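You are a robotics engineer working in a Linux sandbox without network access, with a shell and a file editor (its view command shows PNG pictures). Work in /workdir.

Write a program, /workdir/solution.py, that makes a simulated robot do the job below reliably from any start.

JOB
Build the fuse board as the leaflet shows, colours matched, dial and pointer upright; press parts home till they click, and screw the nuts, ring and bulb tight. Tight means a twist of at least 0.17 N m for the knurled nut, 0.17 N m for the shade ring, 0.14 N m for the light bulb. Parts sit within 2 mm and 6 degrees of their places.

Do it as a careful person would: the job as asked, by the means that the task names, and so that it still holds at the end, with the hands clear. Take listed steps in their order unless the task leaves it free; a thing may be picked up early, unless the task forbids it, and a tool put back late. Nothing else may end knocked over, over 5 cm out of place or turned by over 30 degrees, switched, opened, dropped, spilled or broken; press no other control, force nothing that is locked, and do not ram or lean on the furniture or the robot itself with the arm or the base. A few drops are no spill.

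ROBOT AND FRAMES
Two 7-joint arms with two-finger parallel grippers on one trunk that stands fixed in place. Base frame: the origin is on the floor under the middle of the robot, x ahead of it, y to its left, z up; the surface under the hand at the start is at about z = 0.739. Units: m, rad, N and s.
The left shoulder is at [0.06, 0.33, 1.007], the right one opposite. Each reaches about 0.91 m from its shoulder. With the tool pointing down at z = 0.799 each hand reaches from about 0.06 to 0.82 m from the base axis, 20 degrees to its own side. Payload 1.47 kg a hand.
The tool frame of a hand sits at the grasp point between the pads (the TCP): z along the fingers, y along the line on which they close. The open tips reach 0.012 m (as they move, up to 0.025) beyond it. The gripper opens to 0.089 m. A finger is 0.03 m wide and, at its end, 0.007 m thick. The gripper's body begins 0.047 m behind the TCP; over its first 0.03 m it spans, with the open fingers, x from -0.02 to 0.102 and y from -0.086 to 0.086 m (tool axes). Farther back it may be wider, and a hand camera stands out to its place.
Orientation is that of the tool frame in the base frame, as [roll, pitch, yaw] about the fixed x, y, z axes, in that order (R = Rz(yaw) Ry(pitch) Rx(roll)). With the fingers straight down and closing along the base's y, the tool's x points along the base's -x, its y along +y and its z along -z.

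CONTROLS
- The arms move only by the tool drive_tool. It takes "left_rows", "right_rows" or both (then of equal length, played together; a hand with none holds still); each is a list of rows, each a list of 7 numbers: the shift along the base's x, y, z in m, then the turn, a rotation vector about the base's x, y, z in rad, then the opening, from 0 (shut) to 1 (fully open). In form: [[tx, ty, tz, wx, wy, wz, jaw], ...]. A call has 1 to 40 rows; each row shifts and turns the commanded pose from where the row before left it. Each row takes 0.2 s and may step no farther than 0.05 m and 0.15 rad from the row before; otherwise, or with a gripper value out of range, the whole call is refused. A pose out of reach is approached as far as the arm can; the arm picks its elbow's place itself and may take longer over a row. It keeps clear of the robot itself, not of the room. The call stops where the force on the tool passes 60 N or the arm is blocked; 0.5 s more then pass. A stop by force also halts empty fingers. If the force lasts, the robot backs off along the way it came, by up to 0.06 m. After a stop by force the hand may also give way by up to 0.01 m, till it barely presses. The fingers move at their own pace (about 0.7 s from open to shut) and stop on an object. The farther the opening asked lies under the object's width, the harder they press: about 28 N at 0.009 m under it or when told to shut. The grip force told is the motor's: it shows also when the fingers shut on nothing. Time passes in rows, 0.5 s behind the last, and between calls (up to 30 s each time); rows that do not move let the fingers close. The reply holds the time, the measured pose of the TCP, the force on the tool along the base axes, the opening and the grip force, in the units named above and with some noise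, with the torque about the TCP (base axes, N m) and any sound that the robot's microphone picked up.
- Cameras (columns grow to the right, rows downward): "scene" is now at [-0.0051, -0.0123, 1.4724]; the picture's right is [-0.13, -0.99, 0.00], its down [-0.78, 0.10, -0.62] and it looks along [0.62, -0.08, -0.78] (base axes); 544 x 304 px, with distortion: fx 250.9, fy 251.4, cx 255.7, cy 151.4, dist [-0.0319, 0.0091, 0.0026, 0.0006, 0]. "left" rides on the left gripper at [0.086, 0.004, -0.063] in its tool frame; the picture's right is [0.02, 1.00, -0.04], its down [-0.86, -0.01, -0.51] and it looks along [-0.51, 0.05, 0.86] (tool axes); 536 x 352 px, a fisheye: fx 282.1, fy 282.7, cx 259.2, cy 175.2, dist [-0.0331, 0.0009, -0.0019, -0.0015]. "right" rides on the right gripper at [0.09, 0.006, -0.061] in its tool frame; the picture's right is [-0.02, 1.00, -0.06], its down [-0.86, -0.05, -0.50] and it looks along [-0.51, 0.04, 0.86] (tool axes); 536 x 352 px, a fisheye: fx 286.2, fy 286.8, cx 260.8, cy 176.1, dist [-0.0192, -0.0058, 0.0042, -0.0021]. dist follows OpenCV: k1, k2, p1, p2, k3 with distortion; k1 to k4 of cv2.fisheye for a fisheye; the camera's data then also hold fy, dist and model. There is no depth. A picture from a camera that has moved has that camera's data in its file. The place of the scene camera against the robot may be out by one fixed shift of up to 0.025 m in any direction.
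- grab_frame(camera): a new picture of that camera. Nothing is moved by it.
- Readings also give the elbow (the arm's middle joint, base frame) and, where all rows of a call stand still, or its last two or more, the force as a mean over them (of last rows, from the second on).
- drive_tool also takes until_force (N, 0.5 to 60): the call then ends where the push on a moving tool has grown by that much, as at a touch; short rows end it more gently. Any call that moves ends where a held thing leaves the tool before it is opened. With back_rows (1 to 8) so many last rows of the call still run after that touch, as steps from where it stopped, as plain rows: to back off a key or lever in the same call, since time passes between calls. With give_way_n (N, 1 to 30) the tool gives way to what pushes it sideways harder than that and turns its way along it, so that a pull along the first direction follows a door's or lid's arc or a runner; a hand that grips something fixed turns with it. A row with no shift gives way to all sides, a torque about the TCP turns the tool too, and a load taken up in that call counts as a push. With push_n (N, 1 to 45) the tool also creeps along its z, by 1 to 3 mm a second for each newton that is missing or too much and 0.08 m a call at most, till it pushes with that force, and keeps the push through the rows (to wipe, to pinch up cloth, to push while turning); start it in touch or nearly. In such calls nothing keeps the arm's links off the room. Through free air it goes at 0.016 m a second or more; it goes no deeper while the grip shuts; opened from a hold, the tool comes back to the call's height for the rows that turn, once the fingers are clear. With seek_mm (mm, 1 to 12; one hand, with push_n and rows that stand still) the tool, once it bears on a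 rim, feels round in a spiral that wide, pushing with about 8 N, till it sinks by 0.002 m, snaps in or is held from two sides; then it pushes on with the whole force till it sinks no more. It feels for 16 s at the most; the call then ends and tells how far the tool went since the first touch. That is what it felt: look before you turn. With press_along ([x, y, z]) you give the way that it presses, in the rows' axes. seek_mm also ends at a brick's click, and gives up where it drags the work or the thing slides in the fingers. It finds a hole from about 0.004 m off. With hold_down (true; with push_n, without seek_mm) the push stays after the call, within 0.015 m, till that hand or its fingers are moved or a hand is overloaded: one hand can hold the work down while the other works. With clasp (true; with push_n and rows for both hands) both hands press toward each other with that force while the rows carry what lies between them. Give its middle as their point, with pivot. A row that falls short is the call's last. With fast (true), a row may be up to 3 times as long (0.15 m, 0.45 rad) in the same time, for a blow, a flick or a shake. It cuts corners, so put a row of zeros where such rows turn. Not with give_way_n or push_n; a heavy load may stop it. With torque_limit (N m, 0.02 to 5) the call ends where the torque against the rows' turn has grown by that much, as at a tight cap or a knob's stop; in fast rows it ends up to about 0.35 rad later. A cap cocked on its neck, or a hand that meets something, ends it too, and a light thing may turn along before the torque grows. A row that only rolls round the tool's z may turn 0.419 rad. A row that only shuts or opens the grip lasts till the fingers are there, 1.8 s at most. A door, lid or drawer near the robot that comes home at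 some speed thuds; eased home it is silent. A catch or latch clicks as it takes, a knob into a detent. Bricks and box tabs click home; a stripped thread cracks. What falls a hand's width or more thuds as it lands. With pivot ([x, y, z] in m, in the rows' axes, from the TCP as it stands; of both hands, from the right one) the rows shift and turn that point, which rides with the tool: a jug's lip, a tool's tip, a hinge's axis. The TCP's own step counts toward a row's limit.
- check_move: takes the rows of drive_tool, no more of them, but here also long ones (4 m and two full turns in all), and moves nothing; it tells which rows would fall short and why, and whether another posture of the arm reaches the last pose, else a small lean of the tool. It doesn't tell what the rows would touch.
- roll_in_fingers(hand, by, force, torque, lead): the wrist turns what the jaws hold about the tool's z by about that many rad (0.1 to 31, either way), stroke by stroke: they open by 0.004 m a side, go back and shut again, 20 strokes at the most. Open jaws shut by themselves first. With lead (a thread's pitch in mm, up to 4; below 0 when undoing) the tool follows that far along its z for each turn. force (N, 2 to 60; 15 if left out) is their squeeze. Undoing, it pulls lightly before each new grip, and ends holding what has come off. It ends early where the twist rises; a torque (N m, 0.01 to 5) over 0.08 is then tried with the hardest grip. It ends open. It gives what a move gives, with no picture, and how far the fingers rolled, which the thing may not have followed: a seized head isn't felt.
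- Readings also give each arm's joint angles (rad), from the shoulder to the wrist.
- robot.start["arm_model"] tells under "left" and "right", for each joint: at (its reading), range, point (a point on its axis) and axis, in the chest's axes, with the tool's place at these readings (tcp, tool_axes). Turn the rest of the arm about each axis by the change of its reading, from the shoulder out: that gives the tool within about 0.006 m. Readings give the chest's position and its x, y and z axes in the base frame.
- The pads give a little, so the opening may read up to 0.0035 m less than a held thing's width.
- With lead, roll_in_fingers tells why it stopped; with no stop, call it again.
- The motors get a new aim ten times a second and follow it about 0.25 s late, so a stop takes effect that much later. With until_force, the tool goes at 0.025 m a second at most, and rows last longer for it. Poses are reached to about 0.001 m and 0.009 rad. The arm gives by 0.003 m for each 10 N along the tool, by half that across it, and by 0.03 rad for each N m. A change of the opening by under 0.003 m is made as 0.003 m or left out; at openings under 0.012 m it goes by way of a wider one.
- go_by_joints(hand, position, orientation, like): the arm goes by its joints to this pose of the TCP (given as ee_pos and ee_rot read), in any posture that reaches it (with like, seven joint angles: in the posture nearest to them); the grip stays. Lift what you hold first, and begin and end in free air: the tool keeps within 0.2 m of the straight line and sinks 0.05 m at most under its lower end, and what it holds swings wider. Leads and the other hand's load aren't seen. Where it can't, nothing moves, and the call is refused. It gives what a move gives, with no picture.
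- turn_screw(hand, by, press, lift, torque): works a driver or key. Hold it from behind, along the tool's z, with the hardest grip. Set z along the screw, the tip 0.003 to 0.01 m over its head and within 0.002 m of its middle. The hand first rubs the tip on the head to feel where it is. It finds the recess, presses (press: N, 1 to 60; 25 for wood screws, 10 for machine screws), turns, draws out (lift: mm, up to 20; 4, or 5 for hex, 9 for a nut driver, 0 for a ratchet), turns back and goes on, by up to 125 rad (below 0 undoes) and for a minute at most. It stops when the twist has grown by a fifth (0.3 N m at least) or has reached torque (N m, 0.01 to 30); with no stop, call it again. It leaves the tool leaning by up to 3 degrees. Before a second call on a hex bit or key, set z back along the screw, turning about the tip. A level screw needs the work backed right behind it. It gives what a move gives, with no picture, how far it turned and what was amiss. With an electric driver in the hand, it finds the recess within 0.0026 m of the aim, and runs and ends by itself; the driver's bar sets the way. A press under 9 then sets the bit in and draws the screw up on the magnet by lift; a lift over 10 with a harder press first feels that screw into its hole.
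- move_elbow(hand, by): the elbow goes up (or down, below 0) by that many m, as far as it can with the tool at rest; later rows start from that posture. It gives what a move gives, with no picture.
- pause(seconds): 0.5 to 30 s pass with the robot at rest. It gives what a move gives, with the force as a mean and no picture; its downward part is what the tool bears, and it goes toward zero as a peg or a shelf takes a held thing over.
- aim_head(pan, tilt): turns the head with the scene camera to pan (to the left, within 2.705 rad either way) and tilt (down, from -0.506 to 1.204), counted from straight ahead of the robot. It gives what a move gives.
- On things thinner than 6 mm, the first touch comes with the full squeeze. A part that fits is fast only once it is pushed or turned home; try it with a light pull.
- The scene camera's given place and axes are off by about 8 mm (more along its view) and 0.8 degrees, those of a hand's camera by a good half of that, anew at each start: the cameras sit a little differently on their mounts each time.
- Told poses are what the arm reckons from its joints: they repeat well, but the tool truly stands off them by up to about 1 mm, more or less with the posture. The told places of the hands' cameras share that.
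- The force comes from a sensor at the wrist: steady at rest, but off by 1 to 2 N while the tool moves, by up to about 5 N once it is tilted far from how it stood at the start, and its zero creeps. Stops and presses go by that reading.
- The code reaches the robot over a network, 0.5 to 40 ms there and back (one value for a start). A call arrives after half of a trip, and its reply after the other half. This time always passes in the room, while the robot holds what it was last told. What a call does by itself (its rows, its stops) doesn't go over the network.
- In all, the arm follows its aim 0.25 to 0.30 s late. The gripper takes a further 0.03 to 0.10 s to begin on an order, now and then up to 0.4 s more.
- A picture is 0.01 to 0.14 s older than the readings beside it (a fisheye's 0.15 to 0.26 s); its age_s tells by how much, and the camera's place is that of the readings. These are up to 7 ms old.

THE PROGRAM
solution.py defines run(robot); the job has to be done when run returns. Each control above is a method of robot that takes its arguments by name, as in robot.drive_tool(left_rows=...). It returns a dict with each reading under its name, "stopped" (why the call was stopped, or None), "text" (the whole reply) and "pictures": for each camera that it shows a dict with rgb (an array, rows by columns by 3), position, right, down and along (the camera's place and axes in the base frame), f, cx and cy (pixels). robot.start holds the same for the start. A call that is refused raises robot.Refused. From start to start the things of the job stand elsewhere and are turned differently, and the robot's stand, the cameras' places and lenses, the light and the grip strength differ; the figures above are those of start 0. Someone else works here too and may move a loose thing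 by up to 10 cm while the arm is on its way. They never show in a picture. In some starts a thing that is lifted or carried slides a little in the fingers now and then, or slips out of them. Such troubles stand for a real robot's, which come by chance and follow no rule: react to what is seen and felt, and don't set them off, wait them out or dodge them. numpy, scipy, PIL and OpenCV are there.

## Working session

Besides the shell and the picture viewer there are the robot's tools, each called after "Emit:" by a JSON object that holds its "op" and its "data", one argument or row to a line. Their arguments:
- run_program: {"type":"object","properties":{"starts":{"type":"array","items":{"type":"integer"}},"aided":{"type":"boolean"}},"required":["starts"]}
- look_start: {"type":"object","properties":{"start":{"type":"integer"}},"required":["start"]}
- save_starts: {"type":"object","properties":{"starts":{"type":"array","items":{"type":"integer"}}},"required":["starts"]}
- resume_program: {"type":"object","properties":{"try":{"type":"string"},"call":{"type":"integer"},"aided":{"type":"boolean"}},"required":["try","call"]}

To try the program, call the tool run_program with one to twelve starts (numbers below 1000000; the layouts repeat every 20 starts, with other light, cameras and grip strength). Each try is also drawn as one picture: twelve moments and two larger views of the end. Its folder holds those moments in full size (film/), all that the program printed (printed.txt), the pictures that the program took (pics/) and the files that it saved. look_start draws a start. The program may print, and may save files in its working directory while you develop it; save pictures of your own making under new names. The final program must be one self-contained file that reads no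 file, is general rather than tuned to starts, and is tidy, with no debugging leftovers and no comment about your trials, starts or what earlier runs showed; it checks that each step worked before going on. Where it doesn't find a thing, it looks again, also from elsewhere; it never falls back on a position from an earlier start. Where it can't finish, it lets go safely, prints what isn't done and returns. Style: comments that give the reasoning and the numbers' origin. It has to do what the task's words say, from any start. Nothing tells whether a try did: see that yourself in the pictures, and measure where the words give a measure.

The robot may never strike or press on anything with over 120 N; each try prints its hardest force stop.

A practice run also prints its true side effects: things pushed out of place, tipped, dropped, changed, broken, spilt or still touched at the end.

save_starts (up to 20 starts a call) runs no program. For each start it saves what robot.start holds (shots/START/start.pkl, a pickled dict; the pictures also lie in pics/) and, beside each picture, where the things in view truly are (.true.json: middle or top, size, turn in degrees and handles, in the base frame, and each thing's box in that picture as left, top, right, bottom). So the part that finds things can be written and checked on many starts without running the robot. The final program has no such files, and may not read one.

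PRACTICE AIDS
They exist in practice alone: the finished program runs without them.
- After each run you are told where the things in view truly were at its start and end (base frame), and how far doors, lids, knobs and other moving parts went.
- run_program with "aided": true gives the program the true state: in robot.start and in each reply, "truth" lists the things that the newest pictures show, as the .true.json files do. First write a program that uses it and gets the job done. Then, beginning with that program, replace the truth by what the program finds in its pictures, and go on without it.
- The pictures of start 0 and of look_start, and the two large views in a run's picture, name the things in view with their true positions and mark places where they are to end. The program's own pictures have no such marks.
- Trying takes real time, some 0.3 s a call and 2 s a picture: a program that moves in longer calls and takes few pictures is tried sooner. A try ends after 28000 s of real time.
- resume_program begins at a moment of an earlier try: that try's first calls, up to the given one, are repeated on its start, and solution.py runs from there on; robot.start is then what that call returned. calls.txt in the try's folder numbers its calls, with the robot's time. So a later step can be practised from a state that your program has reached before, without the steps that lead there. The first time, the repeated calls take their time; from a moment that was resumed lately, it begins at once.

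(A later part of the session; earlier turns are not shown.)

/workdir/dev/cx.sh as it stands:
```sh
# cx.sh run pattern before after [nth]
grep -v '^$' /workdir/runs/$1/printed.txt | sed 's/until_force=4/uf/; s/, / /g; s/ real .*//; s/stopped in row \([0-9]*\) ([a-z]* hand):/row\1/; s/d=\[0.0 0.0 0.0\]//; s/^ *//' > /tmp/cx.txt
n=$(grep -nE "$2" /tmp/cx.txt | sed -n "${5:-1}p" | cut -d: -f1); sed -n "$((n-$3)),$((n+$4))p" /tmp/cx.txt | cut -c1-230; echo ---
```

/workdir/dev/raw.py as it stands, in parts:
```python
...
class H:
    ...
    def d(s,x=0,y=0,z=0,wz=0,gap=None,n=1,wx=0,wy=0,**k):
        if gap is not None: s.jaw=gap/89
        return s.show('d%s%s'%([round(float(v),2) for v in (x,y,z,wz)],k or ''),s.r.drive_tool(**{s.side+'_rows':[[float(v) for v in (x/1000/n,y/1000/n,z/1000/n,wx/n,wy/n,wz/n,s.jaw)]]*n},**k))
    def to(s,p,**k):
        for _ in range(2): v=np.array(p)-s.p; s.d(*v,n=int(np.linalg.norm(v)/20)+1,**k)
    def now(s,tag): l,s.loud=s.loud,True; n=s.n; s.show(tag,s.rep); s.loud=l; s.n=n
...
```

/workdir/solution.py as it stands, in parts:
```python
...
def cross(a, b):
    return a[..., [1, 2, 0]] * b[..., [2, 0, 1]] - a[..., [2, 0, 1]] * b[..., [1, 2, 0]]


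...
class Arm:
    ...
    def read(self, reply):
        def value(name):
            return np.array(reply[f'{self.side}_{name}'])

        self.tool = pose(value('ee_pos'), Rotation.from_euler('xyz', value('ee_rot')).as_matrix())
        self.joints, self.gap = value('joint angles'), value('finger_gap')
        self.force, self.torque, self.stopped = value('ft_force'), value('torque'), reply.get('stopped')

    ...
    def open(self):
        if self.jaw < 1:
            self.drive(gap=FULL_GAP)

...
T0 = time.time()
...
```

```bash
cd /workdir; bash dev/cx.sh 029_start13 'twists' 8 14 2 | sed 's/pivot=\[[^]]*\]//'; tail -32 runs/029_start13/calls.txt | tr '\n' ';'
```

```text
462.2 r drive   [558.6 202.4 853.7] F [-0.5 0.3 0.2] g42.8 
463.0 r drive   [558.6 202.4 853.7] F [-0.4 0.1 0.4] g42.8 
463.8 r drive   [558.6 202.4 853.7] F [-0.5 0.1 0.5] g42.8 
464.6 r drive   [558.6 202.4 853.7] F [-0.6 0.3 0.3] g42.8 
465.4 r drive   [558.6 202.5 853.7] F [-0.9 0.2 0.2] g42.8 
466.1 r drive   [558.6 202.5 853.7] F [-0.5 0.1 0.1] g42.8 
466.9 r drive   [558.6 202.5 853.7] F [-0.3 0.1 0.1] g42.8 
467.9 r drive  [558.5 202.5 853.6] F [-0.5 0.2 0.2] g55.3 
twists [0.08 0.09 0.11 0.11 0.12 0.12 0.12 0.13 0.12 0.13 0.14 0.14 0.15 0.16 0.14 0.16 0.16 0.17 0.18]
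469.3 r drive d=[0.0 0.0 74.8] [558.0 202.3 927.7] F [-0.3 0.2 -0.2] g55.3 
470.5 r drive  [558.0 202.5 928.2] F [-0.3 0.2 0.1] g88.7 
471.2 r drive  [558.0 202.7 928.1] F [-0.1 0.3 -0.1] g88.7 
picture 10
board moved [-0.8 -0.5] -0.07 agree 0.79
seated 
472.9 r drive d=[7.0 3.3 17.1] [564.9 205.8 945.4] F [-0.3 0.4 0.2] g0.0 
475.5 r drive uf d=[0.1 0.2 -47.3] [565.3 206.0 898.5] F [-0.3 0.6 0.4] g0.0 
478.0 r drive uf d=[-0.3 0.0 -15.4] [565.0 206.6 887.1] F [-0.6 -0.1 0.8] g0.0 row8 FORCE
PRESS light bulb lean 16 touch -0.0 end -0.0 0
479.2 r drive d=[0.0 0.0 58.1] [565.4 205.9 944.6] F [-0.5 0.6 0.0] g0.0 
fastened light bulb None
The fuse board is built.
481.4 r go_by [420.1 -165.6 1037.6] F [0.1 0.4 0.4] g0.0 
---
363 453.6 s drive_tool;364 454.4 s drive_tool;365 455.1 s drive_tool;366 455.9 s drive_tool;367 456.7 s drive_tool;368 457.5 s drive_tool;369 458.2 s drive_tool;370 459.1 s drive_tool;371 459.9 s drive_tool;372 460.7 s drive_tool;373 461.5 s drive_tool;374 462.2 s drive_tool;375 463.0 s drive_tool;376 463.8 s drive_tool;377 464.6 s drive_tool;378 465.4 s drive_tool;379 466.1 s drive_tool;380 466.9 s drive_tool;381 467.9 s drive_tool;382 469.3 s drive_tool;383 470.5 s drive_tool;384 471.2 s drive_tool;385 471.3 s grab_frame;386 472.9 s drive_tool;387 475.5 s drive_tool;388 478.0 s drive_tool;389 479.2 s drive_tool;390 481.4 s go_by_joints;391 483.5 s go_by_joints;392 485.4 s go_by_joints;393 486.2 s drive_tool;394 486.3 s grab_frame;
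```

```bash
cd /workdir; cp solution.py /tmp/sol_dev.py; cat dev/raw.py > solution.py; cat >> solution.py <<'E'
from scipy.spatial.transform import Rotation as R
def run(robot):
    h=H(robot,'right',0.62); h.loud=False
    p0=h.p.copy(); A=R.from_euler('xyz',h.rep['right_ee_rot']).as_matrix(); y=A[:,1]; print(A.round(2))
    def grip(): h.d(gap=47); h.d(gap=43.5); h.d(gap=0)
    def pop():
        n=h.n; grip()
        for a in (0.02,0.04,0.06,0.09):
            if h.n<n: break
            x=A[:,0]
            h.d(*(y*a*60),wx=x[0]*a*0,wy=x[1]*a*0); h.now('push'); h.to(p0)
        h.to(p0); h.now('popped %d'%(h.n-n)); return h.n<n
    def opn(tag):
        h.d(gap=55); h.d(n=5); h.now('%s open n=%d'%(tag,h.n)); return h.n==0
    for tag,a,z in (('plain',0,0),('turn .05',.05,0),('turn .1',.1,0),('turn .2',.2,0),('lift1',0,1.2),('turn .5',.5,0),('turn 1',1,0),('lift3',0,3)):
        if not pop(): print('no pop'); opn('x'); continue
        h.d(wz=-a,z=z,n=1+int(a/.1)); h.now('turned')
        ok=opn(tag)
        if not ok:
            grip(); h.d(wz=a,z=-z,n=1+int(a/.1)); h.now('back'); ok=opn(tag+' back')
            for k in (0.1,-0.2,0.3):
                if not ok: grip(); h.d(wz=k,n=3); ok=opn('more %.1f'%k)
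            if not ok:
                grip(); h.d(z=-8,n=4); h.now('pressed'); ok=opn('pressed'); h.to(p0)
            if not ok: break
        else: h.d(wz=a,z=-z,n=1+int(a/.1))
        h.to(p0)
    print('\n'*2500)
E
```

```text
(no output)
```

Emit:
{"op": "resume_program", "data": {
  "try": "029_start13",
  "call": 381
}}

```text
start 13: the program ran to its end; ended at 604 s after 153 calls; force stops 0; side effects: the hand isn't clear of fb bulb; picture: runs/031_start13/film.png
truly, at the start (base frame, m): fuse board middle [0.443, 0.147, 0.768], turned -1.0 degrees; neutral block middle [0.554, -0.061, 0.744], turned 19.0 degrees; brass link middle [0.694, 0.08, 0.741], turned -87.0 degrees; blue-marked fuse base middle [0.714, 0.575, 0.749], turned 103.0 degrees; blue-marked fuse carrier middle [0.387, 0.38, 0.748], turned -154.0 degrees; pilot lamp middle [0.677, 0.459, 0.749], turned -8.0 degrees; red-marked fuse base middle [0.668, -0.1, 0.749], turned 6.0 degrees; red-marked fuse carrier middle [0.695, 0.165, 0.748], turned -92.0 degrees; pilot lamp middle [0.645, 0.22, 0.749], turned -11.0 degrees; yellow-marked fuse base middle [0.54, 0.364, 0.749], turned 12.0 degrees; yellow-marked fuse carrier middle [0.728, 0.283, 0.748], turned 77.0 degrees; pilot lamp middle [0.501, 0.535, 0.749], turned 122.0 degrees; voltmeter middle [0.672, -0.328, 0.751], turned 140.0 degrees; selector knob middle [0.589, 0.415, 0.746], turned 5.0 degrees; cable bush middle [0.435, -0.29, 0.745], turned 29.0 degrees; cable bush middle [0.433, -0.149, 0.745], turned -72.0 degrees
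truly, at the end (base frame, m): fuse board middle [0.444, 0.147, 0.768], turned -2.0 degrees; neutral block middle [0.554, -0.061, 0.744], turned 19.0 degrees; brass link middle [0.694, 0.08, 0.741], turned -87.0 degrees; blue-marked fuse base middle [0.714, 0.575, 0.749], turned 103.0 degrees; blue-marked fuse carrier middle [0.387, 0.38, 0.748], turned -154.0 degrees; pilot lamp middle [0.677, 0.459, 0.749], turned -8.0 degrees; red-marked fuse base middle [0.668, -0.1, 0.749], turned 6.0 degrees; red-marked fuse carrier middle [0.695, 0.165, 0.748], turned -92.0 degrees; pilot lamp middle [0.645, 0.22, 0.749], turned -11.0 degrees; yellow-marked fuse base middle [0.54, 0.364, 0.749], turned 12.0 degrees; yellow-marked fuse carrier middle [0.728, 0.283, 0.748], turned 77.0 degrees; pilot lamp middle [0.501, 0.535, 0.749], turned 122.0 degrees; voltmeter middle [0.672, -0.328, 0.751], turned 140.0 degrees; selector knob middle [0.589, 0.415, 0.746], turned 5.0 degrees; cable bush middle [0.433, -0.149, 0.745], turned -72.0 degrees; knurled nut middle [0.489, -0.268, 0.744], turned 142.0 degrees
```

```bash
cd /workdir; cat dev/o.sh; bash dev/o.sh
```

```text
grep -v '^$' /workdir/runs/$(ls /workdir/runs | tail -1)/printed.txt | sed 's/, / /g; s/\.0\b//g; s/^[0-9.]* //; s/stopped in row//; s/fingers rolled/rolled/' | cut -c1-${1:-150}
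start [558.6 202.5 853.4] F [-0.5 0.4 0.3] T [-0.07 -0.05 -0.01] g54.5 
[[ 0.88  0.45  0.12]
[ 0.45 -0.89  0.06]
[ 0.14 -0.   -0.99]]
push [558.5 202.3 853.5] F [0.2 2.2 0.4] T [0.01 -0.04 -0.03] g42.8 
push [558.6 202.2 853.5] F [-1.4 3.2 1.1] T [0.03 -0.03 -0.04] g42.8 
d[1.64 -3.21 -0 0] [559.1 201 853.8] F [-2.7 5.1 1.1] T [0.21 0.1 -0.03] g42.8  heard: pop
push [559.1 201 853.8] F [-2.7 5.1 1.1] T [0.21 0.1 -0.03] g42.8  heard: pop
popped -1 [558.9 202 853.5] F [-2 0.4 3.4] T [-0.03 0.02 -0.01] g42.8 
turned [558.9 202 853.5] F [-2 0.4 3.4] T [-0.01 -0.01 -0.01] g42.8 
d[0 0 0 0] [559 201.5 851.5] F [-0.8 0.4 0.2] T [-0.07 -0.1 -0.02] g55.3  heard: snap
plain open n=0 [558.9 201.6 851.7] F [-0.8 0.4 0.1] T [-0.06 -0.11 -0.02] g55.3 
push [558.7 201.9 854.3] F [0.5 2.9 0.3] T [-0.07 -0.07 -0.03] g42.8 
push [558.8 201.9 854.3] F [-2 3.3 3.1] T [-0.09 0.01 -0.06] g42.8 
push [558.8 201.8 854.3] F [-3.6 5 5.2] T [-0.22 -0.02 -0.14] g42.8 
push [558.8 201.7 854.2] F [-5.9 9 6.6] T [-0.31 -0.09 -0.18] g42.8 
popped 0 [558.8 201.8 854.2] F [-7.6 2.6 11.1] T [-0.29 0.02 -0.1] g42.8 
no pop
x open n=0 [558.7 201.9 854.2] F [-0.3 0.4 0.3] T [-0.06 -0.03 -0.01] g55.3 
push [558.8 201.7 854.3] F [-8.1 2.4 10.1] T [-0.34 0.02 -0.17] g42.8 
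push [558.8 201.7 854.3] F [-9.6 0.9 12.5] T [-0.34 0.02 -0.16] g42.8 
push [558.8 201.7 854.3] F [-10.8 2.5 14.2] T [-0.34 0.03 -0.19] g42.8 
push [558.8 201.5 854.3] F [-12 7.3 14.6] T [-0.4 -0.01 -0.18] g42.8 
popped 0 [559 201.7 854.2] F [-15.8 -2.2 20.9] T [-0.35 0.13 -0.02] g42.8 
no pop
x open n=0 [558.8 201.7 854.2] F [-0.1 0.2 0.3] T [-0.02 0.01 -0.01] g55.3 
push [559 201.7 854.4] F [-16.1 -1.6 20.9] T [-0.34 0.08 0] g42.8 
push [559.1 201.7 854.4] F [-17.1 -2.7 23.1] T [-0.34 0.17 -0.01] g42.8 
push [559.2 201.6 854.4] F [-18.3 -1.2 25.3] T [-0.36 0.22 -0.01] g42.8 
push [559.3 201.5 854.2] F [-19.7 1.5 26.3] T [-0.24 0.23 0.02] g42.8 
popped 0 [559.3 201.6 854.2] F [-19 -4.8 30.5] T [-0.19 0.29 0.16] g42.8 
no pop
x open n=0 [559.2 201.6 854.3] F [-0.4 0.4 0.6] T [-0.05 -0.02 -0.01] g55.3 
push [559.4 201.6 854.4] F [-19.6 -3.9 30.5] T [-0.29 0.21 0.14] g42.8 
push [559.4 201.6 854.4] F [-18 -2.2 31.6] T [-0.13 0.28 0] g42.8 
push [559.4 201.5 854.4] F [-18.2 -1.3 33.9] T [-0.17 0.27 0.04] g42.8 
push [559.4 201.4 854.2] F [-17.4 2.4 34.5] T [-0.13 0.25 0.07] g42.8 
popped 0 [559.4 201.6 854.2] F [-19.6 -7 39.8] T [-0.09 0.32 0.15] g42.8 
no pop
x open n=0 [559.3 201.5 854.2] F [-0.4 0.8 0.4] T [-0.12 -0.02 -0.03] g55.3 
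push [559.5 201.5 854.3] F [-18.6 -4.4 38.4] T [-0.2 0.14 0.16] g42.8 
push [559.4 201.5 854.3] F [-3 -0.8 2.1] T [-0.13 -0.07 -0.01] g42.8 e commanded pose is now the measured one
push [559.4 201.5 854.3] F [-3.3 -0.3 4.5] T [-0.14 -0.03 -0.01] g42.8 
push [559.3 201.3 854.3] F [-1.5 4.5 3.9] T [-0.2 -0.02 -0.04] g42.8 
popped 0 [559.3 201.5 854.3] F [-4.1 -4.9 10.1] T [-0.19 0.03 0.11] g42.8 
no pop
x open n=0 [559.3 201.5 854.3] F [-0.8 0.7 0.6] T [-0.12 -0.08 -0.03] g55.3 
push [559.3 201.4 854.5] F [-2.7 -2.8 8.8] T [-0.23 -0.07 -0.01] g42.8 
push [559.4 201.5 854.5] F [-4.1 -4 11.5] T [-0.27 -0.05 -0.01] g42.8 
push [559.4 201.4 854.5] F [-5.1 -4.1 14.3] T [-0.31 -0.02 -0.03] g42.8 
push [559.3 201.3 854.4] F [-3.3 1.1 15.6] T [-0.35 -0.06 -0.16] g42.8 
popped 0 [559.3 201.5 854.4] F [-6 -8.6 21.8] T [-0.31 0.02 -0.1] g42.8 
no pop
x open n=0 [559.3 201.4 854.4] F [-0.5 0.3 0.4] T [-0.05 -0.05 -0.03] g55.3 
push [559.2 201.5 854.5] F [-6.9 -7.1 21.6] T [-0.19 0.05 0] g42.8 
push [559.3 201.5 854.5] F [-8.2 -8.4 23.9] T [-0.23 0.05 -0.03] g42.8 
push [559.3 201.5 854.5] F [-8.9 -8.1 25.7] T [-0.24 0.05 -0.02] g42.8 
push [559.3 201.4 854.5] F [-7.7 -4 26.3] T [-0.29 0.04 -0.05] g42.8 
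popped 0 [559.2 201.6 854.4] F [-10.3 -12.4 33.2] T [-0.3 0.11 0.08] g42.8 
no pop
x open n=0 [559.2 201.4 854.5] F [-0.4 0 0.6] T [0 -0.03 -0.01] g55.3 
```

```bash
cd /workdir; grep -E 'heard' runs/019_start13/printed.txt runs/02[0-5]_start13/printed.txt | cut -c1-220; cat dev/raw.py > solution.py; cat >> solution.py <<'E'
from scipy.spatial.transform import Rotation as R
def run(robot):
    h=H(robot,'right',0.62); h.loud=False
    p0=h.p.copy(); A=R.from_euler('xyz',h.rep['right_ee_rot']).as_matrix(); y=A[:,1]; F0,T0=h.F,h.T
    def M(): return (np.cross([0,0,.088],h.F-F0)+h.T-T0).round(2).tolist()
    def grip(): h.d(gap=47); h.d(gap=43.5); h.d(gap=0)
    def pop():
        n=h.n; grip()
        for v in (y,-y,np.cross([0,0,1],y)):
            k=0; m=[]
            while h.n==n and k<9: h.d(*(v*1.05)); k+=1; m.append(round(float(np.linalg.norm(M()[:2])),2))
            h.now('push %d %s'%(k,m)); h.d(*(-v*1.05*k),n=2)
            if h.n<n: break
        h.now('popped %d'%(h.n-n)); return h.n<n
    def opn(tag):
        h.d(gap=55); h.d(n=5); h.now('%s open n=%d'%(tag,h.n)); return h.n==0
    for tag,a,z in (('plain',0,0),('turn .05',.05,0),('turn .1',.1,0),('turn .2',.2,0),('lift1',0,1.2),('turn .5',.5,0),('turn 1',1,0),('lift3',0,3)):
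        if not pop(): print('no pop'); opn('x'); break
        h.d(wz=-a,z=z,n=1+int(a/.1)); h.now('turned')
        ok=opn(tag)
        if not ok:
            grip(); h.d(wz=a,z=-z,n=1+int(a/.1)); h.now('back'); ok=opn(tag+' back')
            for k in (0.1,-0.2,0.3):
                if not ok: grip(); h.d(wz=k,n=3); ok=opn('more %.1f'%k)
            if not ok:
                grip(); h.d(z=-8,n=4); h.now('pressed'); h.d(z=8,n=4); ok=opn('pressed')
            if not ok: break
        else: h.d(wz=a,z=-z,n=1+int(a/.1))
    print('\n'*2500)
E
```

```text
runs/019_start13/printed.txt:338.3 d[0.0, 0.0, -0.23, -0.4] [559.4, 203.6, 861.6] yaw -1.62 F [0.9, 2.4, 1.0] T [0.21, -0.09, -0.01] g42.0/28  heard: pop
runs/019_start13/printed.txt:339.3 d[0.0, 0.0, 0.0, 0.0] [559.1, 203.4, 861.7] yaw -1.62 F [-0.3, -0.2, 0.9] T [0.02, -0.01, -0.03] g54.8/0  heard: snap
runs/019_start13/printed.txt:344.1 d[1.0, 0.0, 0.0, 0.0] [560.4, 203.6, 861.9] yaw 0.78 F [-2.5, 0.2, 1.3] T [0.03, 0.17, -0.02] g42.5/28  heard: pop
runs/020_start13/printed.txt:335.4 d[-3.0, 0.8, -8.0, 0.0] [558.6, 204.3, 862.8] yaw -0.03 F [-0.5, -3.0, 14.1] T [0.14, 0.09, -0.02] g42.0/28  heard: pop
runs/021_start13/printed.txt: [558.9, 203.4, 862.2] F [0.6, -0.5, 0.4] M [0.1, 0.04, -0.01] g42.5 heard: pop
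runs/022_start13/printed.txt:335.0 d[0.0, 0.0, 0.0, 0.0] [559.5, 203.5, 862.7] F [0.5, 0.0, 0.9] T [0.02, -0.02, -0.03] g42.0  heard: pop
runs/023_start13/printed.txt:348.4 d[0.0, 1.0, 0.0, 0.0] [559.0, 204.9, 890.6] F [-0.3, -4.7, 16.5] T [-0.1, 0.06, -0.03] g0.0  heard: pop
runs/025_start13/printed.txt:341.3 d[0.0, 1.05, 0.0, 0.0] [559.0, 217.2, 862.6] F [0.1, -1.0, 1.7] T [-0.01, 0.02, -0.02] g54.8  heard: pop
```

Emit:
{"op": "resume_program", "data": {
  "try": "029_start13",
  "call": 381
}}

```text
start 13: the program ran to its end; ended at 504 s after 46 calls; force stops 0; side effects: the hand isn't clear of fb bulb; picture: runs/032_start13/film.png
truly, at the start (base frame, m): fuse board middle [0.443, 0.147, 0.768], turned -1.0 degrees; neutral block middle [0.554, -0.061, 0.744], turned 19.0 degrees; brass link middle [0.694, 0.08, 0.741], turned -87.0 degrees; blue-marked fuse base middle [0.714, 0.575, 0.749], turned 103.0 degrees; blue-marked fuse carrier middle [0.387, 0.38, 0.748], turned -154.0 degrees; pilot lamp middle [0.677, 0.459, 0.749], turned -8.0 degrees; red-marked fuse base middle [0.668, -0.1, 0.749], turned 6.0 degrees; red-marked fuse carrier middle [0.695, 0.165, 0.748], turned -92.0 degrees; pilot lamp middle [0.645, 0.22, 0.749], turned -11.0 degrees; yellow-marked fuse base middle [0.54, 0.364, 0.749], turned 12.0 degrees; yellow-marked fuse carrier middle [0.728, 0.283, 0.748], turned 77.0 degrees; pilot lamp middle [0.501, 0.535, 0.749], turned 122.0 degrees; voltmeter middle [0.672, -0.328, 0.751], turned 140.0 degrees; selector knob middle [0.589, 0.415, 0.746], turned 5.0 degrees; cable bush middle [0.435, -0.29, 0.745], turned 29.0 degrees; cable bush middle [0.433, -0.149, 0.745], turned -72.0 degrees
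truly, at the end (base frame, m): fuse board middle [0.447, 0.147, 0.768], turned -1.0 degrees; neutral block middle [0.554, -0.061, 0.744], turned 19.0 degrees; brass link middle [0.694, 0.08, 0.741], turned -87.0 degrees; blue-marked fuse base middle [0.714, 0.575, 0.749], turned 103.0 degrees; blue-marked fuse carrier middle [0.387, 0.38, 0.748], turned -154.0 degrees; pilot lamp middle [0.677, 0.459, 0.749], turned -8.0 degrees; red-marked fuse base middle [0.668, -0.1, 0.749], turned 6.0 degrees; red-marked fuse carrier middle [0.695, 0.165, 0.748], turned -92.0 degrees; pilot lamp middle [0.645, 0.22, 0.749], turned -11.0 degrees; yellow-marked fuse base middle [0.54, 0.364, 0.749], turned 12.0 degrees; yellow-marked fuse carrier middle [0.728, 0.283, 0.748], turned 77.0 degrees; pilot lamp middle [0.501, 0.535, 0.749], turned 122.0 degrees; voltmeter middle [0.672, -0.328, 0.751], turned 140.0 degrees; selector knob middle [0.589, 0.415, 0.746], turned 5.0 degrees; cable bush middle [0.435, -0.29, 0.745], turned 29.0 degrees; cable bush middle [0.433, -0.149, 0.745], turned -72.0 degrees
```

```bash
cd /workdir; bash dev/o.sh 200
```

```text
start [558.6 202.5 853.4] F [-0.5 0.4 0.3] T [-0.07 -0.05 -0.01] g54.5 
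d[0.48 -0.94 -0 0] [559 201.6 853.4] F [-1.8 2.7 0.6] T [0.12 -0.01 -0.02] g42.8  heard: pop
push 3 [0.11 0.14 0.07] [559 201.6 853.4] F [-1.8 2.7 0.6] T [0.12 -0.01 -0.02] g42.8  heard: pop
popped -1 [559 202.2 853.4] F [-1 0.4 0.1] T [-0.04 -0.03 -0.01] g42.8 
turned [558.9 202.4 853.4] F [-0.3 0.2 0.1] T [-0.07 -0.04 -0.01] g42.8 
d[0 0 0 0] [557.7 202.5 853.3] F [-0.5 0.3 0.3] T [-0.06 -0.05 -0.01] g55.3  heard: snap
plain open n=0 [557.7 202.5 853.3] F [-0.5 0.3 0.3] T [-0.06 -0.04 -0.01] g55.3 
push 9 [0.28 0.15 0.22 0.43 0.58 0.66 0.69 0.69 0.63] [559.3 199.8 853.7] F [-3.8 6.2 1.5] T [-0.13 -0.03 -0.15] g42.8 
push 9 [0.66 0.65 0.7 0.81 0.81 0.87 0.82 0.82 0.69] [559.3 206 853.8] F [2.9 -5.3 1.5] T [0.03 -0.01 0.1] g42.8 
push 9 [0.19 0.16 0.46 0.68 0.53 0.72 0.65 0.48 0.63] [562.8 206.8 853.8] F [-7.9 -3.3 3.2] T [-0.08 0.06 -0.09] g42.8 
popped 0 [560.7 202.9 853.8] F [4.7 5.4 0.2] T [-0.05 -0.05 -0.15] g42.8 
no pop
x open n=0 [560.7 202.9 853.8] F [-0.4 0.5 0.4] T [-0.07 -0.02 -0.01] g55.3 
```

```bash
cd /workdir; for r in 019 020 021 022 023 025; do echo == $r; n=$(grep -n 'pop' runs/${r}_start13/printed.txt | tail -1 | cut -d: -f1); grep -v '^$' runs/${r}_start13/printed.txt | sed -n "$((n-1)),$((n+13))p" | sed 's/, / /g; s/\.0\b//g; s/stopped in row//; s/fingers rolled/rolled/' | cut -c1-140; done
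```

```text
== 019
343.4 d[1 0 0 0] [559.2 203.2 861.9] yaw 0.78 F [-2.7 0 1.9] T [0.02 0.03 0] g42.5/28 
344.1 d[1 0 0 0] [560.4 203.6 861.9] yaw 0.78 F [-2.5 0.2 1.3] T [0.03 0.17 -0.02] g42.5/28  heard: pop
344.9 d[-2 0 0 0] [559.1 203.6 861.7] yaw 0.78 F [-0.1 -0.4 1.1] T [0.05 0 -0.02] g42.5/28 
345.9 d[0 0 0 0] [559.1 203.5 861.7] yaw 0.78 F [-0.1 -0.4 1] T [0.05 0.01 -0.02] g55.3/0 
347.6 d[0 0 0 0] [559.2 203.3 862] yaw 0.78 F [-0.2 -0.5 1] T [-0.02 0 -0.02] g42/28 
348.4 d[0 1 0 0] [559 203.7 861.9] yaw 0.78 F [0.2 -1.8 1] T [-0.08 -0.04 -0.02] g42/28 
349.2 d[0 1 0 0] [558.9 203.9 861.8] yaw 0.78 F [0.4 -2.7 0.9] T [-0.18 -0.05 -0.03] g42/28 
350 d[0 1 0 0] [558.8 204.2 861.8] yaw 0.77 F [0.7 -3.7 0.8] T [-0.28 -0.08 -0.02] g42/28 
350.7 d[0 1 0 0] [558.7 204.9 861.9] yaw 0.77 F [1.1 -4.8 0.7] T [-0.37 -0.09 -0.03] g42/28 
351.5 d[0 1 0 0] [558.6 205.5 862.1] yaw 0.77 F [1 -5.2 0.9] T [-0.43 -0.12 -0.03] g42/27 
352.3 d[0 1 0 0] [559 205.8 862] yaw 0.77 F [-0.3 -6 2.4] T [-0.42 -0.04 -0.03] g42/28 
353.1 d[0 1 0 0] [559 205.8 862] yaw 0.77 F [0 -6 2.2] T [-0.41 -0.04 -0.03] g42/27 
353.9 d[0 -7 0 0] [559.3 204.4 861.7] yaw 0.78 F [-0.3 0 2.5] T [0 -0.01 -0.03] g42/28 
354.8 d[0 0 0 0] [558.9 203.4 861.3] yaw 0.78 F [-0.3 -0.2 0.9] T [0.02 0 -0.03] g54.8/0 
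356.4 d[0 0 0 0] [558.9 203.4 861.3] yaw 0.78 F [-0.3 -0.1 0.9] T [0.01 -0.02 -0.03] g42/28 
== 020
334.3 d[0 0 0 0] [558.8 204.3 862.8] yaw -0.03 F [0.3 -2.9 0.8] T [0.07 -0.17 -0.01] g42/28 
335.4 d[-3 0.8 -8 0] [558.6 204.3 862.8] yaw -0.03 F [-0.5 -3 14.1] T [0.14 0.09 -0.02] g42/28  heard: pop
336.8 d[0 0 -0.46 -0.8] [558.7 204.9 862.1] yaw -0.83 F [-1.1 -1.7 13.5] T [0.2 0.05 0] g42/28 
338.2 d[0 0 -0.46 -0.8] [559.4 205.2 861.6] yaw -1.62 F [1.8 -1.7 11.7] T [-0.03 0 -0.01] g42/28 
339.6 d[0 0 -0.46 -0.8] [559.8 205 861.2] yaw -2.42 F [2.5 -2.5 11.1] T [-0.14 0.05 0] g42/28 
340.4 d[1.5 0 0 0] [560.1 204.7 861.3] yaw -2.42 F [0.9 -1.7 12.2] T [-0.07 0.13 -0.02] g42/28 
341.1 d[1.5 0 0 0] [560.3 204.7 861.3] yaw -2.42 F [-4.6 -1.2 14.9] T [-0.06 0.12 -0.03] g42/28 
341.9 d[1.5 0 0 0] [560.6 204.8 861.4] yaw -2.42 F [-6.8 -1.1 16.1] T [-0.05 0.19 -0.06] g42/28 
342.7 d[1.5 0 0 0] [561.5 204.8 861.3] yaw -2.42 F [-8 -1.1 16.4] T [-0.03 0.29 -0.06] g42/28 
343.5 d[1.5 0 0 0] [562 204.8 861.4] yaw -2.42 F [-10 -1 17.1] T [-0.01 0.42 -0.06] g42/28 
344.3 d[-7.5 -0 -0 0] [560 205 861.3] yaw -2.42 F [3 -2.1 10.7] T [-0.05 -0.02 -0.03] g42/28 
345 d[0 -1.5 0 0] [560.3 204.9 861.2] yaw -2.42 F [2.4 -0.3 11.8] T [0 0.06 -0.04] g42/27 
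345.8 d[0 -1.5 0 0] [560.1 204.8 861.2] yaw -2.42 F [2.8 1 11.7] T [0.04 -0.01 -0.04] g42/28 
346.6 d[0 -1.5 0 0] [560.2 204.6 861.3] yaw -2.42 F [2 3.4 12.3] T [0.09 0 -0.04] g42/28 
347.4 d[0 -1.5 0 0] [560.2 204.2 861.2] yaw -2.42 F [1.5 4.6 12.8] T [0.17 0 -0.04] g42/27 
== 021
 [559.4 203.4 860.9] F [-0.7 -0.1 -0.2] M [-0.05 -0.08 0] g42.5
 [558.9 203.4 862.2] F [0.6 -0.5 0.4] M [0.1 0.04 -0.01] g42.5 heard: pop
 [559.1 203.1 862] F [-0.3 0 2.4] M [-0.02 0 -0.01] g42.5
[1.354 0.747 -1.304 1.957 0.819 1.115 2.073]
g [559 203.3 861.5] F [0.1 0 0.1] M [0 0.02 0] g44.5
g [559.1 203.3 861.5] F [0.1 -0.1 0.1] M [0.03 0.02 0] g43.2
shut [559.3 203.3 861.6] F [0 0 2.6] M [-0.01 0.04 0] g42.8
 [559.6 203 861.7] F [-0.6 -0.1 0.7] M [-0.02 0.05 0.01] g42.8
 [559.2 203.2 861.7] F [-0.9 0.4 0.5] M [0.01 -0.02 0] g42.8
 [559.3 203.5 861.6] F [-1.7 0.3 0.4] M [0.06 0.07 0.01] g42.8
 [559.5 203.4 861.4] F [-2 1.7 -0.1] M [0.05 0.02 0.02] g42.8
 [559.6 203.7 861.1] F [-2.4 2.1 0.6] M [0.05 0.02 0.02] g42.8
 [560.1 203.6 861] F [-1.3 3.5 0.1] M [-0.03 0.01 0.02] g42.8
 [560.3 203.4 861] F [-1 2.6 0.1] M [0.06 0.02 0.01] g42.8
 [560.2 203.1 860.9] F [-0.5 3.3 0.5] M [-0.06 -0 0] g42.8
== 022
0 trial 0
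335 d[0 0 0 0] [559.5 203.5 862.7] F [0.5 0 0.9] T [0.02 -0.02 -0.03] g42  heard: pop
348 flange touch [599.7 203 806.8] F [-0.6 -0.3 3.1] T [0.03 0.03 -0.04] g0 row's line as far along as the tool got
349 press [599.3 203.3 805.9] F [2 -0.9 9.7] T [0.01 0.02 -0.02] g0 
349.9 press [599.3 203.3 805.9] F [0.8 -0.4 19.7] T [0.03 0.2 -0.03] g0 
350.9 press [599.4 203.4 805.9] F [-1.8 -0.8 30.1] T [0.03 0.43 -0.02] g0 
351.9 press [599.3 203.5 806] F [-0.8 -1.3 38.6] T [0.02 0.5 -0.02] g0 
352.9 press [599.2 203.5 806] F [0.7 -0.7 46.7] T [0.03 0.59 -0.03] g0 
364.2 after [559.1 203.7 921.8] F [-0.3 -0.2 0.9] T [0.02 -0.01 -0.03] g54 
0 n -1
== 023
0 side [559.2 203.5 890.4] F [0.3 -4.8 14.8] M [0.43 0.11 0.04]
348.4 d[0 1 0 0] [559 204.9 890.6] F [-0.3 -4.7 16.5] T [-0.1 0.06 -0.03] g0  heard: pop
0 side [559 204.9 890.6] F [-0.2 -4.3 15.4] M [0.36 0.03 0.01]
== 025
0 side [558.7 212 862.2] F [-0.9 -6.1 0] M [0.44 -0.08 -0.03]
341.3 d[0 1.05 0 0] [559 217.2 862.6] F [0.1 -1 1.7] T [-0.01 0.02 -0.02] g54.8  heard: pop
0 side [559 217.2 862.6] F [0.2 -0.7 0.7] M [0.01 0.03 0]
```

```bash
cd /workdir; cat dev/raw.py > solution.py; cat >> solution.py <<'E'
from scipy.spatial.transform import Rotation as R
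def run(robot):
    h=H(robot,'right',0.62); h.loud=False
    p0=h.p.copy(); A=R.from_euler('xyz',h.rep['right_ee_rot']).as_matrix(); y=A[:,1]; F0,T0=h.F,h.T
    def M(): return (np.cross([0,0,.088],h.F-F0)+h.T-T0).round(2).tolist()
    def grip(): h.d(gap=47); h.d(gap=43.5); h.d(gap=0)
    def pop():
        n=h.n
        for v in (y,-y):
            k=4; m=[]; h.d(*(v*4.2))
            while h.n==n and k<16: h.d(*(v*1.05)); k+=1; m.append(round(float(np.linalg.norm(M()[:2])),2))
            h.now('push %d %s'%(k,m)); h.d(*(-v*1.05*k),n=2)
            if h.n<n: break
        h.d(n=10); h.now('popped %d'%(h.n-n)); return h.n<n
    def opn(tag):
        h.d(gap=55); h.d(n=5); h.now('%s open n=%d'%(tag,h.n)); return h.n==0
    def tries():
        for i in range(2):
            grip(); yield 'grip'
        for v in (y,-y):
            grip(); h.d(*(3*v)); h.now('side'); h.d(*(-3*v)); yield 'side'
        for z in (1.2,2.5,4):
            grip(); h.d(z=z); h.now('up'); yield 'drop %.1f'%z
            h.d(z=-z)
        for z in (3,6,12,20,40):
            grip(); h.d(z=z,n=3); h.now('up'); h.d(n=5); h.d(z=-z,n=10); h.now('down'); yield 'lift %.1f'%z
            grip(); h.d(z=-8,x=-2.5,y=-2.5,n=4); h.now('pressed'); h.d(z=8,x=2.5,y=2.5,n=4); yield 'press'
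        for k in range(12):
            h.d(wz=.26,n=3); grip(); h.d(wz=-.26,n=3); yield 'turn'
    for rnd in range(3):
        if not pop(): print('no pop'); break
        for tag in tries():
            if opn(tag): break
        else: break
        h.to(p0)
    print('\n'*2500)
E
```

```text
(no output)
```

Emit:
{"op": "resume_program", "data": {
  "try": "029_start13",
  "call": 381
}}

```text
start 13: the program ran to its end; ended at 487 s after 29 calls; force stops 0; side effects: the hand isn't clear of fb bulb; picture: runs/033_start13/film.png
truly, at the start (base frame, m): fuse board middle [0.443, 0.147, 0.768], turned -1.0 degrees; neutral block middle [0.554, -0.061, 0.744], turned 19.0 degrees; brass link middle [0.694, 0.08, 0.741], turned -87.0 degrees; blue-marked fuse base middle [0.714, 0.575, 0.749], turned 103.0 degrees; blue-marked fuse carrier middle [0.387, 0.38, 0.748], turned -154.0 degrees; pilot lamp middle [0.677, 0.459, 0.749], turned -8.0 degrees; red-marked fuse base middle [0.668, -0.1, 0.749], turned 6.0 degrees; red-marked fuse carrier middle [0.695, 0.165, 0.748], turned -92.0 degrees; pilot lamp middle [0.645, 0.22, 0.749], turned -11.0 degrees; yellow-marked fuse base middle [0.54, 0.364, 0.749], turned 12.0 degrees; yellow-marked fuse carrier middle [0.728, 0.283, 0.748], turned 77.0 degrees; pilot lamp middle [0.501, 0.535, 0.749], turned 122.0 degrees; voltmeter middle [0.672, -0.328, 0.751], turned 140.0 degrees; selector knob middle [0.589, 0.415, 0.746], turned 5.0 degrees; cable bush middle [0.435, -0.29, 0.745], turned 29.0 degrees; cable bush middle [0.433, -0.149, 0.745], turned -72.0 degrees
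truly, at the end (base frame, m): fuse board middle [0.444, 0.149, 0.768], turned -1.0 degrees; neutral block middle [0.554, -0.061, 0.744], turned 19.0 degrees; brass link middle [0.694, 0.08, 0.741], turned -87.0 degrees; blue-marked fuse base middle [0.714, 0.575, 0.749], turned 103.0 degrees; blue-marked fuse carrier middle [0.387, 0.38, 0.748], turned -154.0 degrees; pilot lamp middle [0.677, 0.459, 0.749], turned -8.0 degrees; red-marked fuse base middle [0.668, -0.1, 0.749], turned 6.0 degrees; red-marked fuse carrier middle [0.695, 0.165, 0.748], turned -92.0 degrees; pilot lamp middle [0.645, 0.22, 0.749], turned -11.0 degrees; yellow-marked fuse base middle [0.54, 0.364, 0.749], turned 12.0 degrees; yellow-marked fuse carrier middle [0.728, 0.283, 0.748], turned 77.0 degrees; pilot lamp middle [0.501, 0.535, 0.749], turned 122.0 degrees; voltmeter middle [0.672, -0.328, 0.751], turned 140.0 degrees; selector knob middle [0.589, 0.415, 0.746], turned 5.0 degrees; cable bush middle [0.435, -0.29, 0.745], turned 29.0 degrees; cable bush middle [0.433, -0.149, 0.745], turned -72.0 degrees
```

```bash
cd /workdir; bash dev/o.sh 170
```

```text
start [558.6 202.5 853.4] F [-0.5 0.4 0.3] T [-0.07 -0.05 -0.01] g54.5 
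push 16 [0.09 0.09 0.16 0.18 0.29 0.37 0.26 0.3 0.33 0.35 0.41 0.45] [563.4 192.1 853.7] F [-2.5 6.2 0.4] T [0.01 0 -0.02] g55.5 
push 16 [0.5 0.46 0.46 0.48 0.48 0.39 0.48 0.5 0.36 0.39 0.41 0.46] [555.3 212.3 853.6] F [2.5 -5.7 2] T [-0.21 -0.08 -0.02] g55.5 
popped 0 [558 202.7 853] F [-0.5 0.2 0.3] T [-0.04 -0.04 0] g54.5 
no pop
```

```bash
cd /workdir; python3 - <<'E'
s=open('solution.py').read()
a=s.index('        for v in (y,-y):\n            k=4'); b=s.index("        h.d(n=10)")
s=s[:a]+'''        for v,k in ((y,12),(-y,14),(y,16),(-y,18)):
            h.d(*(v*k)); h.now('push %d'%k); h.d(*(-v*k),n=2)
            if h.n<n: break
        else:
            h.d(*(y*10),n=5); h.d(*(-y*10)); grip()
            for k in (3,-5,7):
                if h.n==n: h.d(*(y*k)); h.now('gpush'); h.d(*(-y*k))
            h.d(wz=-1,n=10); h.d(gap=55); h.d(wz=1,n=10)
'''+s[b:]
open('solution.py','w').write(s)
E
```

```text
(no output)
```

Emit:
{"op": "resume_program", "data": {
  "try": "029_start13",
  "call": 381
}}

```text
start 13: the program ran to its end; ended at 727 s after 213 calls; force stops 0; side effects: the hand isn't clear of fb bulb; picture: runs/034_start13/film.png
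truly, at the start (base frame, m): fuse board middle [0.443, 0.147, 0.768], turned -1.0 degrees; neutral block middle [0.554, -0.061, 0.744], turned 19.0 degrees; brass link middle [0.694, 0.08, 0.741], turned -87.0 degrees; blue-marked fuse base middle [0.714, 0.575, 0.749], turned 103.0 degrees; blue-marked fuse carrier middle [0.387, 0.38, 0.748], turned -154.0 degrees; pilot lamp middle [0.677, 0.459, 0.749], turned -8.0 degrees; red-marked fuse base middle [0.668, -0.1, 0.749], turned 6.0 degrees; red-marked fuse carrier middle [0.695, 0.165, 0.748], turned -92.0 degrees; pilot lamp middle [0.645, 0.22, 0.749], turned -11.0 degrees; yellow-marked fuse base middle [0.54, 0.364, 0.749], turned 12.0 degrees; yellow-marked fuse carrier middle [0.728, 0.283, 0.748], turned 77.0 degrees; pilot lamp middle [0.501, 0.535, 0.749], turned 122.0 degrees; voltmeter middle [0.672, -0.328, 0.751], turned 140.0 degrees; selector knob middle [0.589, 0.415, 0.746], turned 5.0 degrees; cable bush middle [0.435, -0.29, 0.745], turned 29.0 degrees; cable bush middle [0.433, -0.149, 0.745], turned -72.0 degrees
truly, at the end (base frame, m): fuse board middle [0.446, 0.145, 0.768], turned -2.0 degrees; neutral block middle [0.554, -0.061, 0.744], turned 19.0 degrees; brass link middle [0.694, 0.08, 0.741], turned -87.0 degrees; blue-marked fuse base middle [0.714, 0.575, 0.749], turned 103.0 degrees; blue-marked fuse carrier middle [0.387, 0.38, 0.748], turned -154.0 degrees; pilot lamp middle [0.677, 0.459, 0.749], turned -8.0 degrees; red-marked fuse base middle [0.668, -0.1, 0.749], turned 6.0 degrees; red-marked fuse carrier middle [0.695, 0.165, 0.748], turned -92.0 degrees; pilot lamp middle [0.645, 0.22, 0.749], turned -11.0 degrees; yellow-marked fuse base middle [0.54, 0.364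, 0.749], turned 12.0 degrees; yellow-marked fuse carrier middle [0.728, 0.283, 0.748], turned 77.0 degrees; pilot lamp middle [0.501, 0.535, 0.749], turned 122.0 degrees; voltmeter middle [0.672, -0.328, 0.751], turned 140.0 degrees; selector knob middle [0.589, 0.415, 0.746], turned 5.0 degrees; cable bush middle [0.435, -0.29, 0.745], turned 29.0 degrees; cable bush middle [0.433, -0.149, 0.745], turned -72.0 degrees
```

```bash
cd /workdir; bash dev/o.sh 170
```

```text
start [558.6 202.5 853.4] F [-0.5 0.4 0.3] T [-0.07 -0.05 -0.01] g54.5 
push 12 [561.7 195.1 852.9] F [-1.8 5 -0.7] T [-0.04 -0.09 -0.05] g55.3 
push 14 [555.8 210.6 853.6] F [0.8 -5.6 1.4] T [-0.18 -0.09 -0.05] g55.5 
push 16 [562.9 191.6 853.7] F [-1.8 5.4 -0.3] T [-0.01 -0.06 -0.03] g55.3 
d[-8.18 16.03 0.01 0] [549.1 218.3 851.7] F [-0.3 0.2 -0.6] T [-0.05 -0.05 -0.01] g54.5  heard: pop
push 18 [549.1 218.3 851.7] F [-0.3 0.2 -0.6] T [-0.05 -0.05 -0.01] g54.5  heard: pop
popped -1 [558.1 202.8 853.4] F [-0.2 0.5 0.2] T [-0.08 -0.01 -0.01] g54.5 
grip open n=-1 [557.6 202.6 853.1] F [-0.6 0.5 0.1] T [-0.08 -0.07 -0.02] g54.8 
grip open n=-1 [557.8 202.4 853.3] F [-0.7 0.6 0.2] T [-0.09 -0.09 -0.03] g54.8 
side [558.3 201.2 853.8] F [-1.5 3 1.1] T [0.14 0.05 0] g42 
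side open n=-1 [558.3 202.6 853.2] F [-0.6 0.4 0.4] T [-0.07 -0.07 -0.02] g54.8 
side [558.2 203.1 853.7] F [0.2 -2.9 3.1] T [-0.25 -0.06 -0.03] g42 
side open n=-1 [558.2 202.6 853.5] F [-0.1 0.3 0.2] T [-0.06 0.01 -0.01] g54.8 
up [558 202.6 853.4] F [-0.2 0.4 -1.1] T [-0.04 -0.07 -0.01] g42 
drop 1.2 open n=-1 [558.1 202.7 854.2] F [-0.6 0.4 0.4] T [-0.07 -0.06 -0.01] g54.8 
up [557.8 202.6 855.3] F [-0.1 0.4 -0.4] T [-0.05 0.01 -0.01] g42 
drop 2.5 open n=-1 [557.7 202.6 855.4] F [-0.3 0.5 0.2] T [-0.07 -0.02 -0.01] g54.8 
up [557.5 202.4 856.7] F [-0.1 0.6 -0.5] T [-0.05 0.01 -0.01] g42 
drop 4 open n=-1 [557.9 202.4 857.3] F [-0.3 0.5 0.4] T [-0.06 -0.02 -0.01] g54.8 
up [557.7 202.4 855.6] F [-0.1 0.2 -0.4] T [-0.03 0 -0.01] g42 
down [558.1 202.4 853.6] F [-0.4 0.2 0.4] T [-0.04 -0.05 -0.01] g42 
lift 3 open n=-1 [558.1 202.4 853.6] F [-0.5 0.6 0.4] T [-0.09 -0.05 -0.01] g54.8 
pressed [557.8 201.4 853] F [0.3 0 8.2] T [0.02 -0.09 -0.03] g42 
press open n=-1 [557.9 202.4 853.4] F [-0.2 0.6 0.1] T [-0.09 -0.01 -0.02] g54.8 
up [558 202.3 859] F [-0.4 0.6 -0.2] T [-0.09 -0.04 -0.02] g42 
down [558 202.2 853.9] F [-0.6 0.3 2] T [-0.09 -0.04 -0.01] g42 
lift 6 open n=-1 [558 202.2 852.6] F [-0.6 0.6 0.2] T [-0.1 -0.07 -0.02] g54.8 
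pressed [557.4 201.9 852.7] F [-0.3 0.7 8] T [0.03 -0.09 -0.03] g42 
press open n=-1 [558.2 202.9 853.2] F [-0.3 0.4 0.3] T [-0.06 -0.01 -0.01] g54.8 
up [558.3 203 865.8] F [-0.4 0.4 -0.3] T [-0.05 -0.03 -0.01] g42 
down [558.3 202.5 853.8] F [-0.7 0.4 0.9] T [-0.12 -0.03 -0.02] g42 
lift 12 open n=-1 [558.3 202.5 853.8] F [-0.5 0.7 0.6] T [-0.12 -0.06 -0.01] g54.8 
pressed [557.7 201.3 852.4] F [0.4 0 6.6] T [-0.05 -0.06 -0.02] g42 
press open n=-1 [558.1 202.1 852.7] F [-0.8 0.5 0.5] T [-0.07 -0.1 -0.02] g54.8 
up [558 202.7 873] F [-0.6 0.5 -0.8] T [-0.08 -0.06 -0.03] g42 
down [558.2 202.7 853.3] F [-0.7 0.3 0.5] T [-0.05 -0.08 -0.02] g42 
lift 20 open n=-1 [558.2 202.7 853.3] F [-0.6 0.5 0.6] T [-0.08 -0.05 -0.01] g54.8 
pressed [557.6 202.1 853] F [-0.5 -0.2 8.5] T [-0.03 -0.07 -0.03] g42 
press open n=-1 [558.1 202.6 853.6] F [-0.7 0.5 0.5] T [-0.07 -0.08 -0.01] g54.8 
up [557.8 202.2 892.5] F [-0.6 0.6 -0.5] T [-0.1 -0.08 -0.02] g42 
down [558.2 202.4 854.1] F [-0.5 0 1.2] T [-0.1 -0.03 -0.02] g42 
lift 40 open n=-1 [558.4 202.3 852.8] F [-0.7 0.5 0.5] T [-0.07 -0.07 -0.01] g54.8 
pressed [557.6 201.7 853] F [0.1 -0.2 7] T [-0.02 -0.1 -0.02] g42 
press open n=-1 [558.1 202.3 853.4] F [-0.6 0.5 0.3] T [-0.08 -0.06 -0.02] g54.8 
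turn open n=-1 [557.9 202.8 853.2] F [-0.8 0.4 0.6] T [-0.05 -0.08 -0.02] g55.3 
turn open n=-1 [558.5 202.8 853.5] F [-0.7 0.5 0.5] T [-0.08 -0.08 -0.02] g55.3 
turn open n=-1 [558 202.6 853.2] F [-0.6 0.5 0.4] T [-0.08 -0.06 -0.02] g54.8 
turn open n=-1 [558.2 202.7 853.5] F [-0.7 0.2 0.3] T [-0.03 -0.09 -0.01] g55.3 
turn open n=-1 [558.1 202.9 853.3] F [-0.4 0.3 0.4] T [-0.04 -0.04 -0.01] g55.3 
turn open n=-1 [557.8 202.7 852.6] F [-0.4 0.6 0.5] T [-0.11 -0.04 -0.01] g54.8 
turn open n=-1 [557.8 202.9 853.3] F [-0.9 0.7 0.4] T [-0.1 -0.11 -0.02] g55.3 
turn open n=-1 [558 202.7 853] F [-0.5 0.7 0.4] T [-0.11 -0.05 -0.01] g55.3 
turn open n=-1 [558.5 202.9 853.5] F [-0.5 0.9 0.2] T [-0.13 -0.06 -0.02] g55.3 
turn open n=-1 [557.7 202.5 853.1] F [-0.8 0.7 0.5] T [-0.11 -0.08 -0.02] g54.8 
turn open n=-1 [558.5 202.9 853.1] F [-0.7 0.8 0.3] T [-0.12 -0.08 -0.02] g55.3 
turn open n=-1 [558.2 202.7 853.2] F [-0.5 0.2 0.4] T [-0.03 -0.05 -0.01] g55.3 
```

```bash
cd /workdir; cat dev/pics.py | head -20; python3 dev/pics.py 1.4 2 030_start22:211,212,213,214; bash dev/cx.sh 030_start22 'pop' 0 22 2| cut -c1-200 | sed 's/pivot=\[[^]]*\]//'
```

```text
exec(open('/workdir/dev/load.py').read())
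# pics.py scale cols run:n,n,n ...
ims=[]
for a in sys.argv[3:]:
    run,ns=a.split(':'); L=readlog(f'/workdir/runs/{run}/log.pkl')
    for n in map(int,ns.split(',')):
        im=overlay(mkview(L[n]),[],k=float(sys.argv[1])); cv2.putText(im,str(n),(3,14),0,.5,(0,255,0),1); ims.append(im)
sheet(ims,int(sys.argv[2]))
2872.8 r go_by [674.1 -71.8 913.0] F [0.3 -1.1 -0.9] g88.7  heard: pop
2873.5 r drive d=[0.7 0.1 -0.3] [675.2 -71.9 912.5] F [0.2 -0.8 -0.7] g56.9 
2874.3 r drive d=[-0.4 0.2 0.2] [675.0 -72.0 912.4] F [0.1 -0.7 -0.7] g56.9 
2875.0 r drive d=[-0.2 0.3 0.3] [675.3 -70.8 912.6] F [0.4 -0.8 -0.7] g56.9 
2877.3 r drive uf d=[-0.5 -0.9 -41.9] [674.1 -72.0 870.2] F [0.1 -0.7 -0.7] g56.9 
2878.7 r drive uf d=[0.7 0.3 -7.5] [674.8 -71.5 863.6] F [0.2 -0.8 -0.9] g56.9 
2880.0 r drive  [674.8 -71.5 863.5] F [0.3 -0.8 -0.7] g56.9 
2881.2 r drive d=[-9.8 -5.0 0.0] [665.2 -77.0 863.6] F [0.2 -0.8 -0.7] g56.9 
2881.9 r drive d=[1.6 -3.0 -0.1] [666.3 -80.1 862.7] F [0.0 -0.9 -0.6] g56.9 
2882.7 r drive d=[0.5 -0.9 -0.0] [667.3 -80.2 862.9] F [0.0 -0.6 -0.9] g56.9 
2883.4 r drive d=[0.5 -0.9 -0.0] [667.6 -81.3 862.8] F [0.0 -0.6 -0.7] g56.9 
2884.1 r drive d=[0.5 -0.9 -0.0] [667.6 -82.1 863.3] F [0.2 -0.5 -0.5] g56.9 
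2884.9 r drive d=[0.5 -0.9 -0.0] [668.5 -83.1 863.3] F [-0.1 -0.3 -0.4] g57.2 
2885.6 r drive d=[0.5 -0.9 -0.0] [668.8 -84.1 863.2] F [0.0 -0.5 -0.4] g57.2 
2886.4 r drive d=[0.5 -0.9 -0.0] [669.6 -85.3 863.3] F [-0.3 -0.3 -0.3] g57.2 
2887.1 r drive d=[0.5 -0.9 -0.0] [669.6 -86.1 863.5] F [-0.2 0.0 -0.3] g57.2 
2887.9 r drive d=[0.5 -0.9 -0.0] [670.5 -86.7 863.6] F [-0.6 0.2 -0.5] g57.2 
2889.6 r drive d=[19.6 10.0 0.0] [689.7 -76.4 863.1] F [0.1 -0.7 -0.5] g56.9 
stroke 0 at 11.1 N 0.2 drag 0.1
2890.3 r drive d=[-1.8 3.6 0.0] [688.2 -72.9 863.2] F [0.2 -0.5 -0.7] g56.9 
2891.5 r drive d=[-5.4 9.9 0.3] [682.5 -63.4 862.7] F [0.2 -0.8 -0.7] g56.9 
2892.2 r drive d=[-0.5 0.9 0.0] [682.3 -62.1 863.1] F [0.3 -0.9 -0.7] g56.9 
2893.0 r drive d=[-0.5 0.9 0.0] [682.5 -61.3 863.1] F [0.2 -0.8 -0.7] g56.9 
---
```

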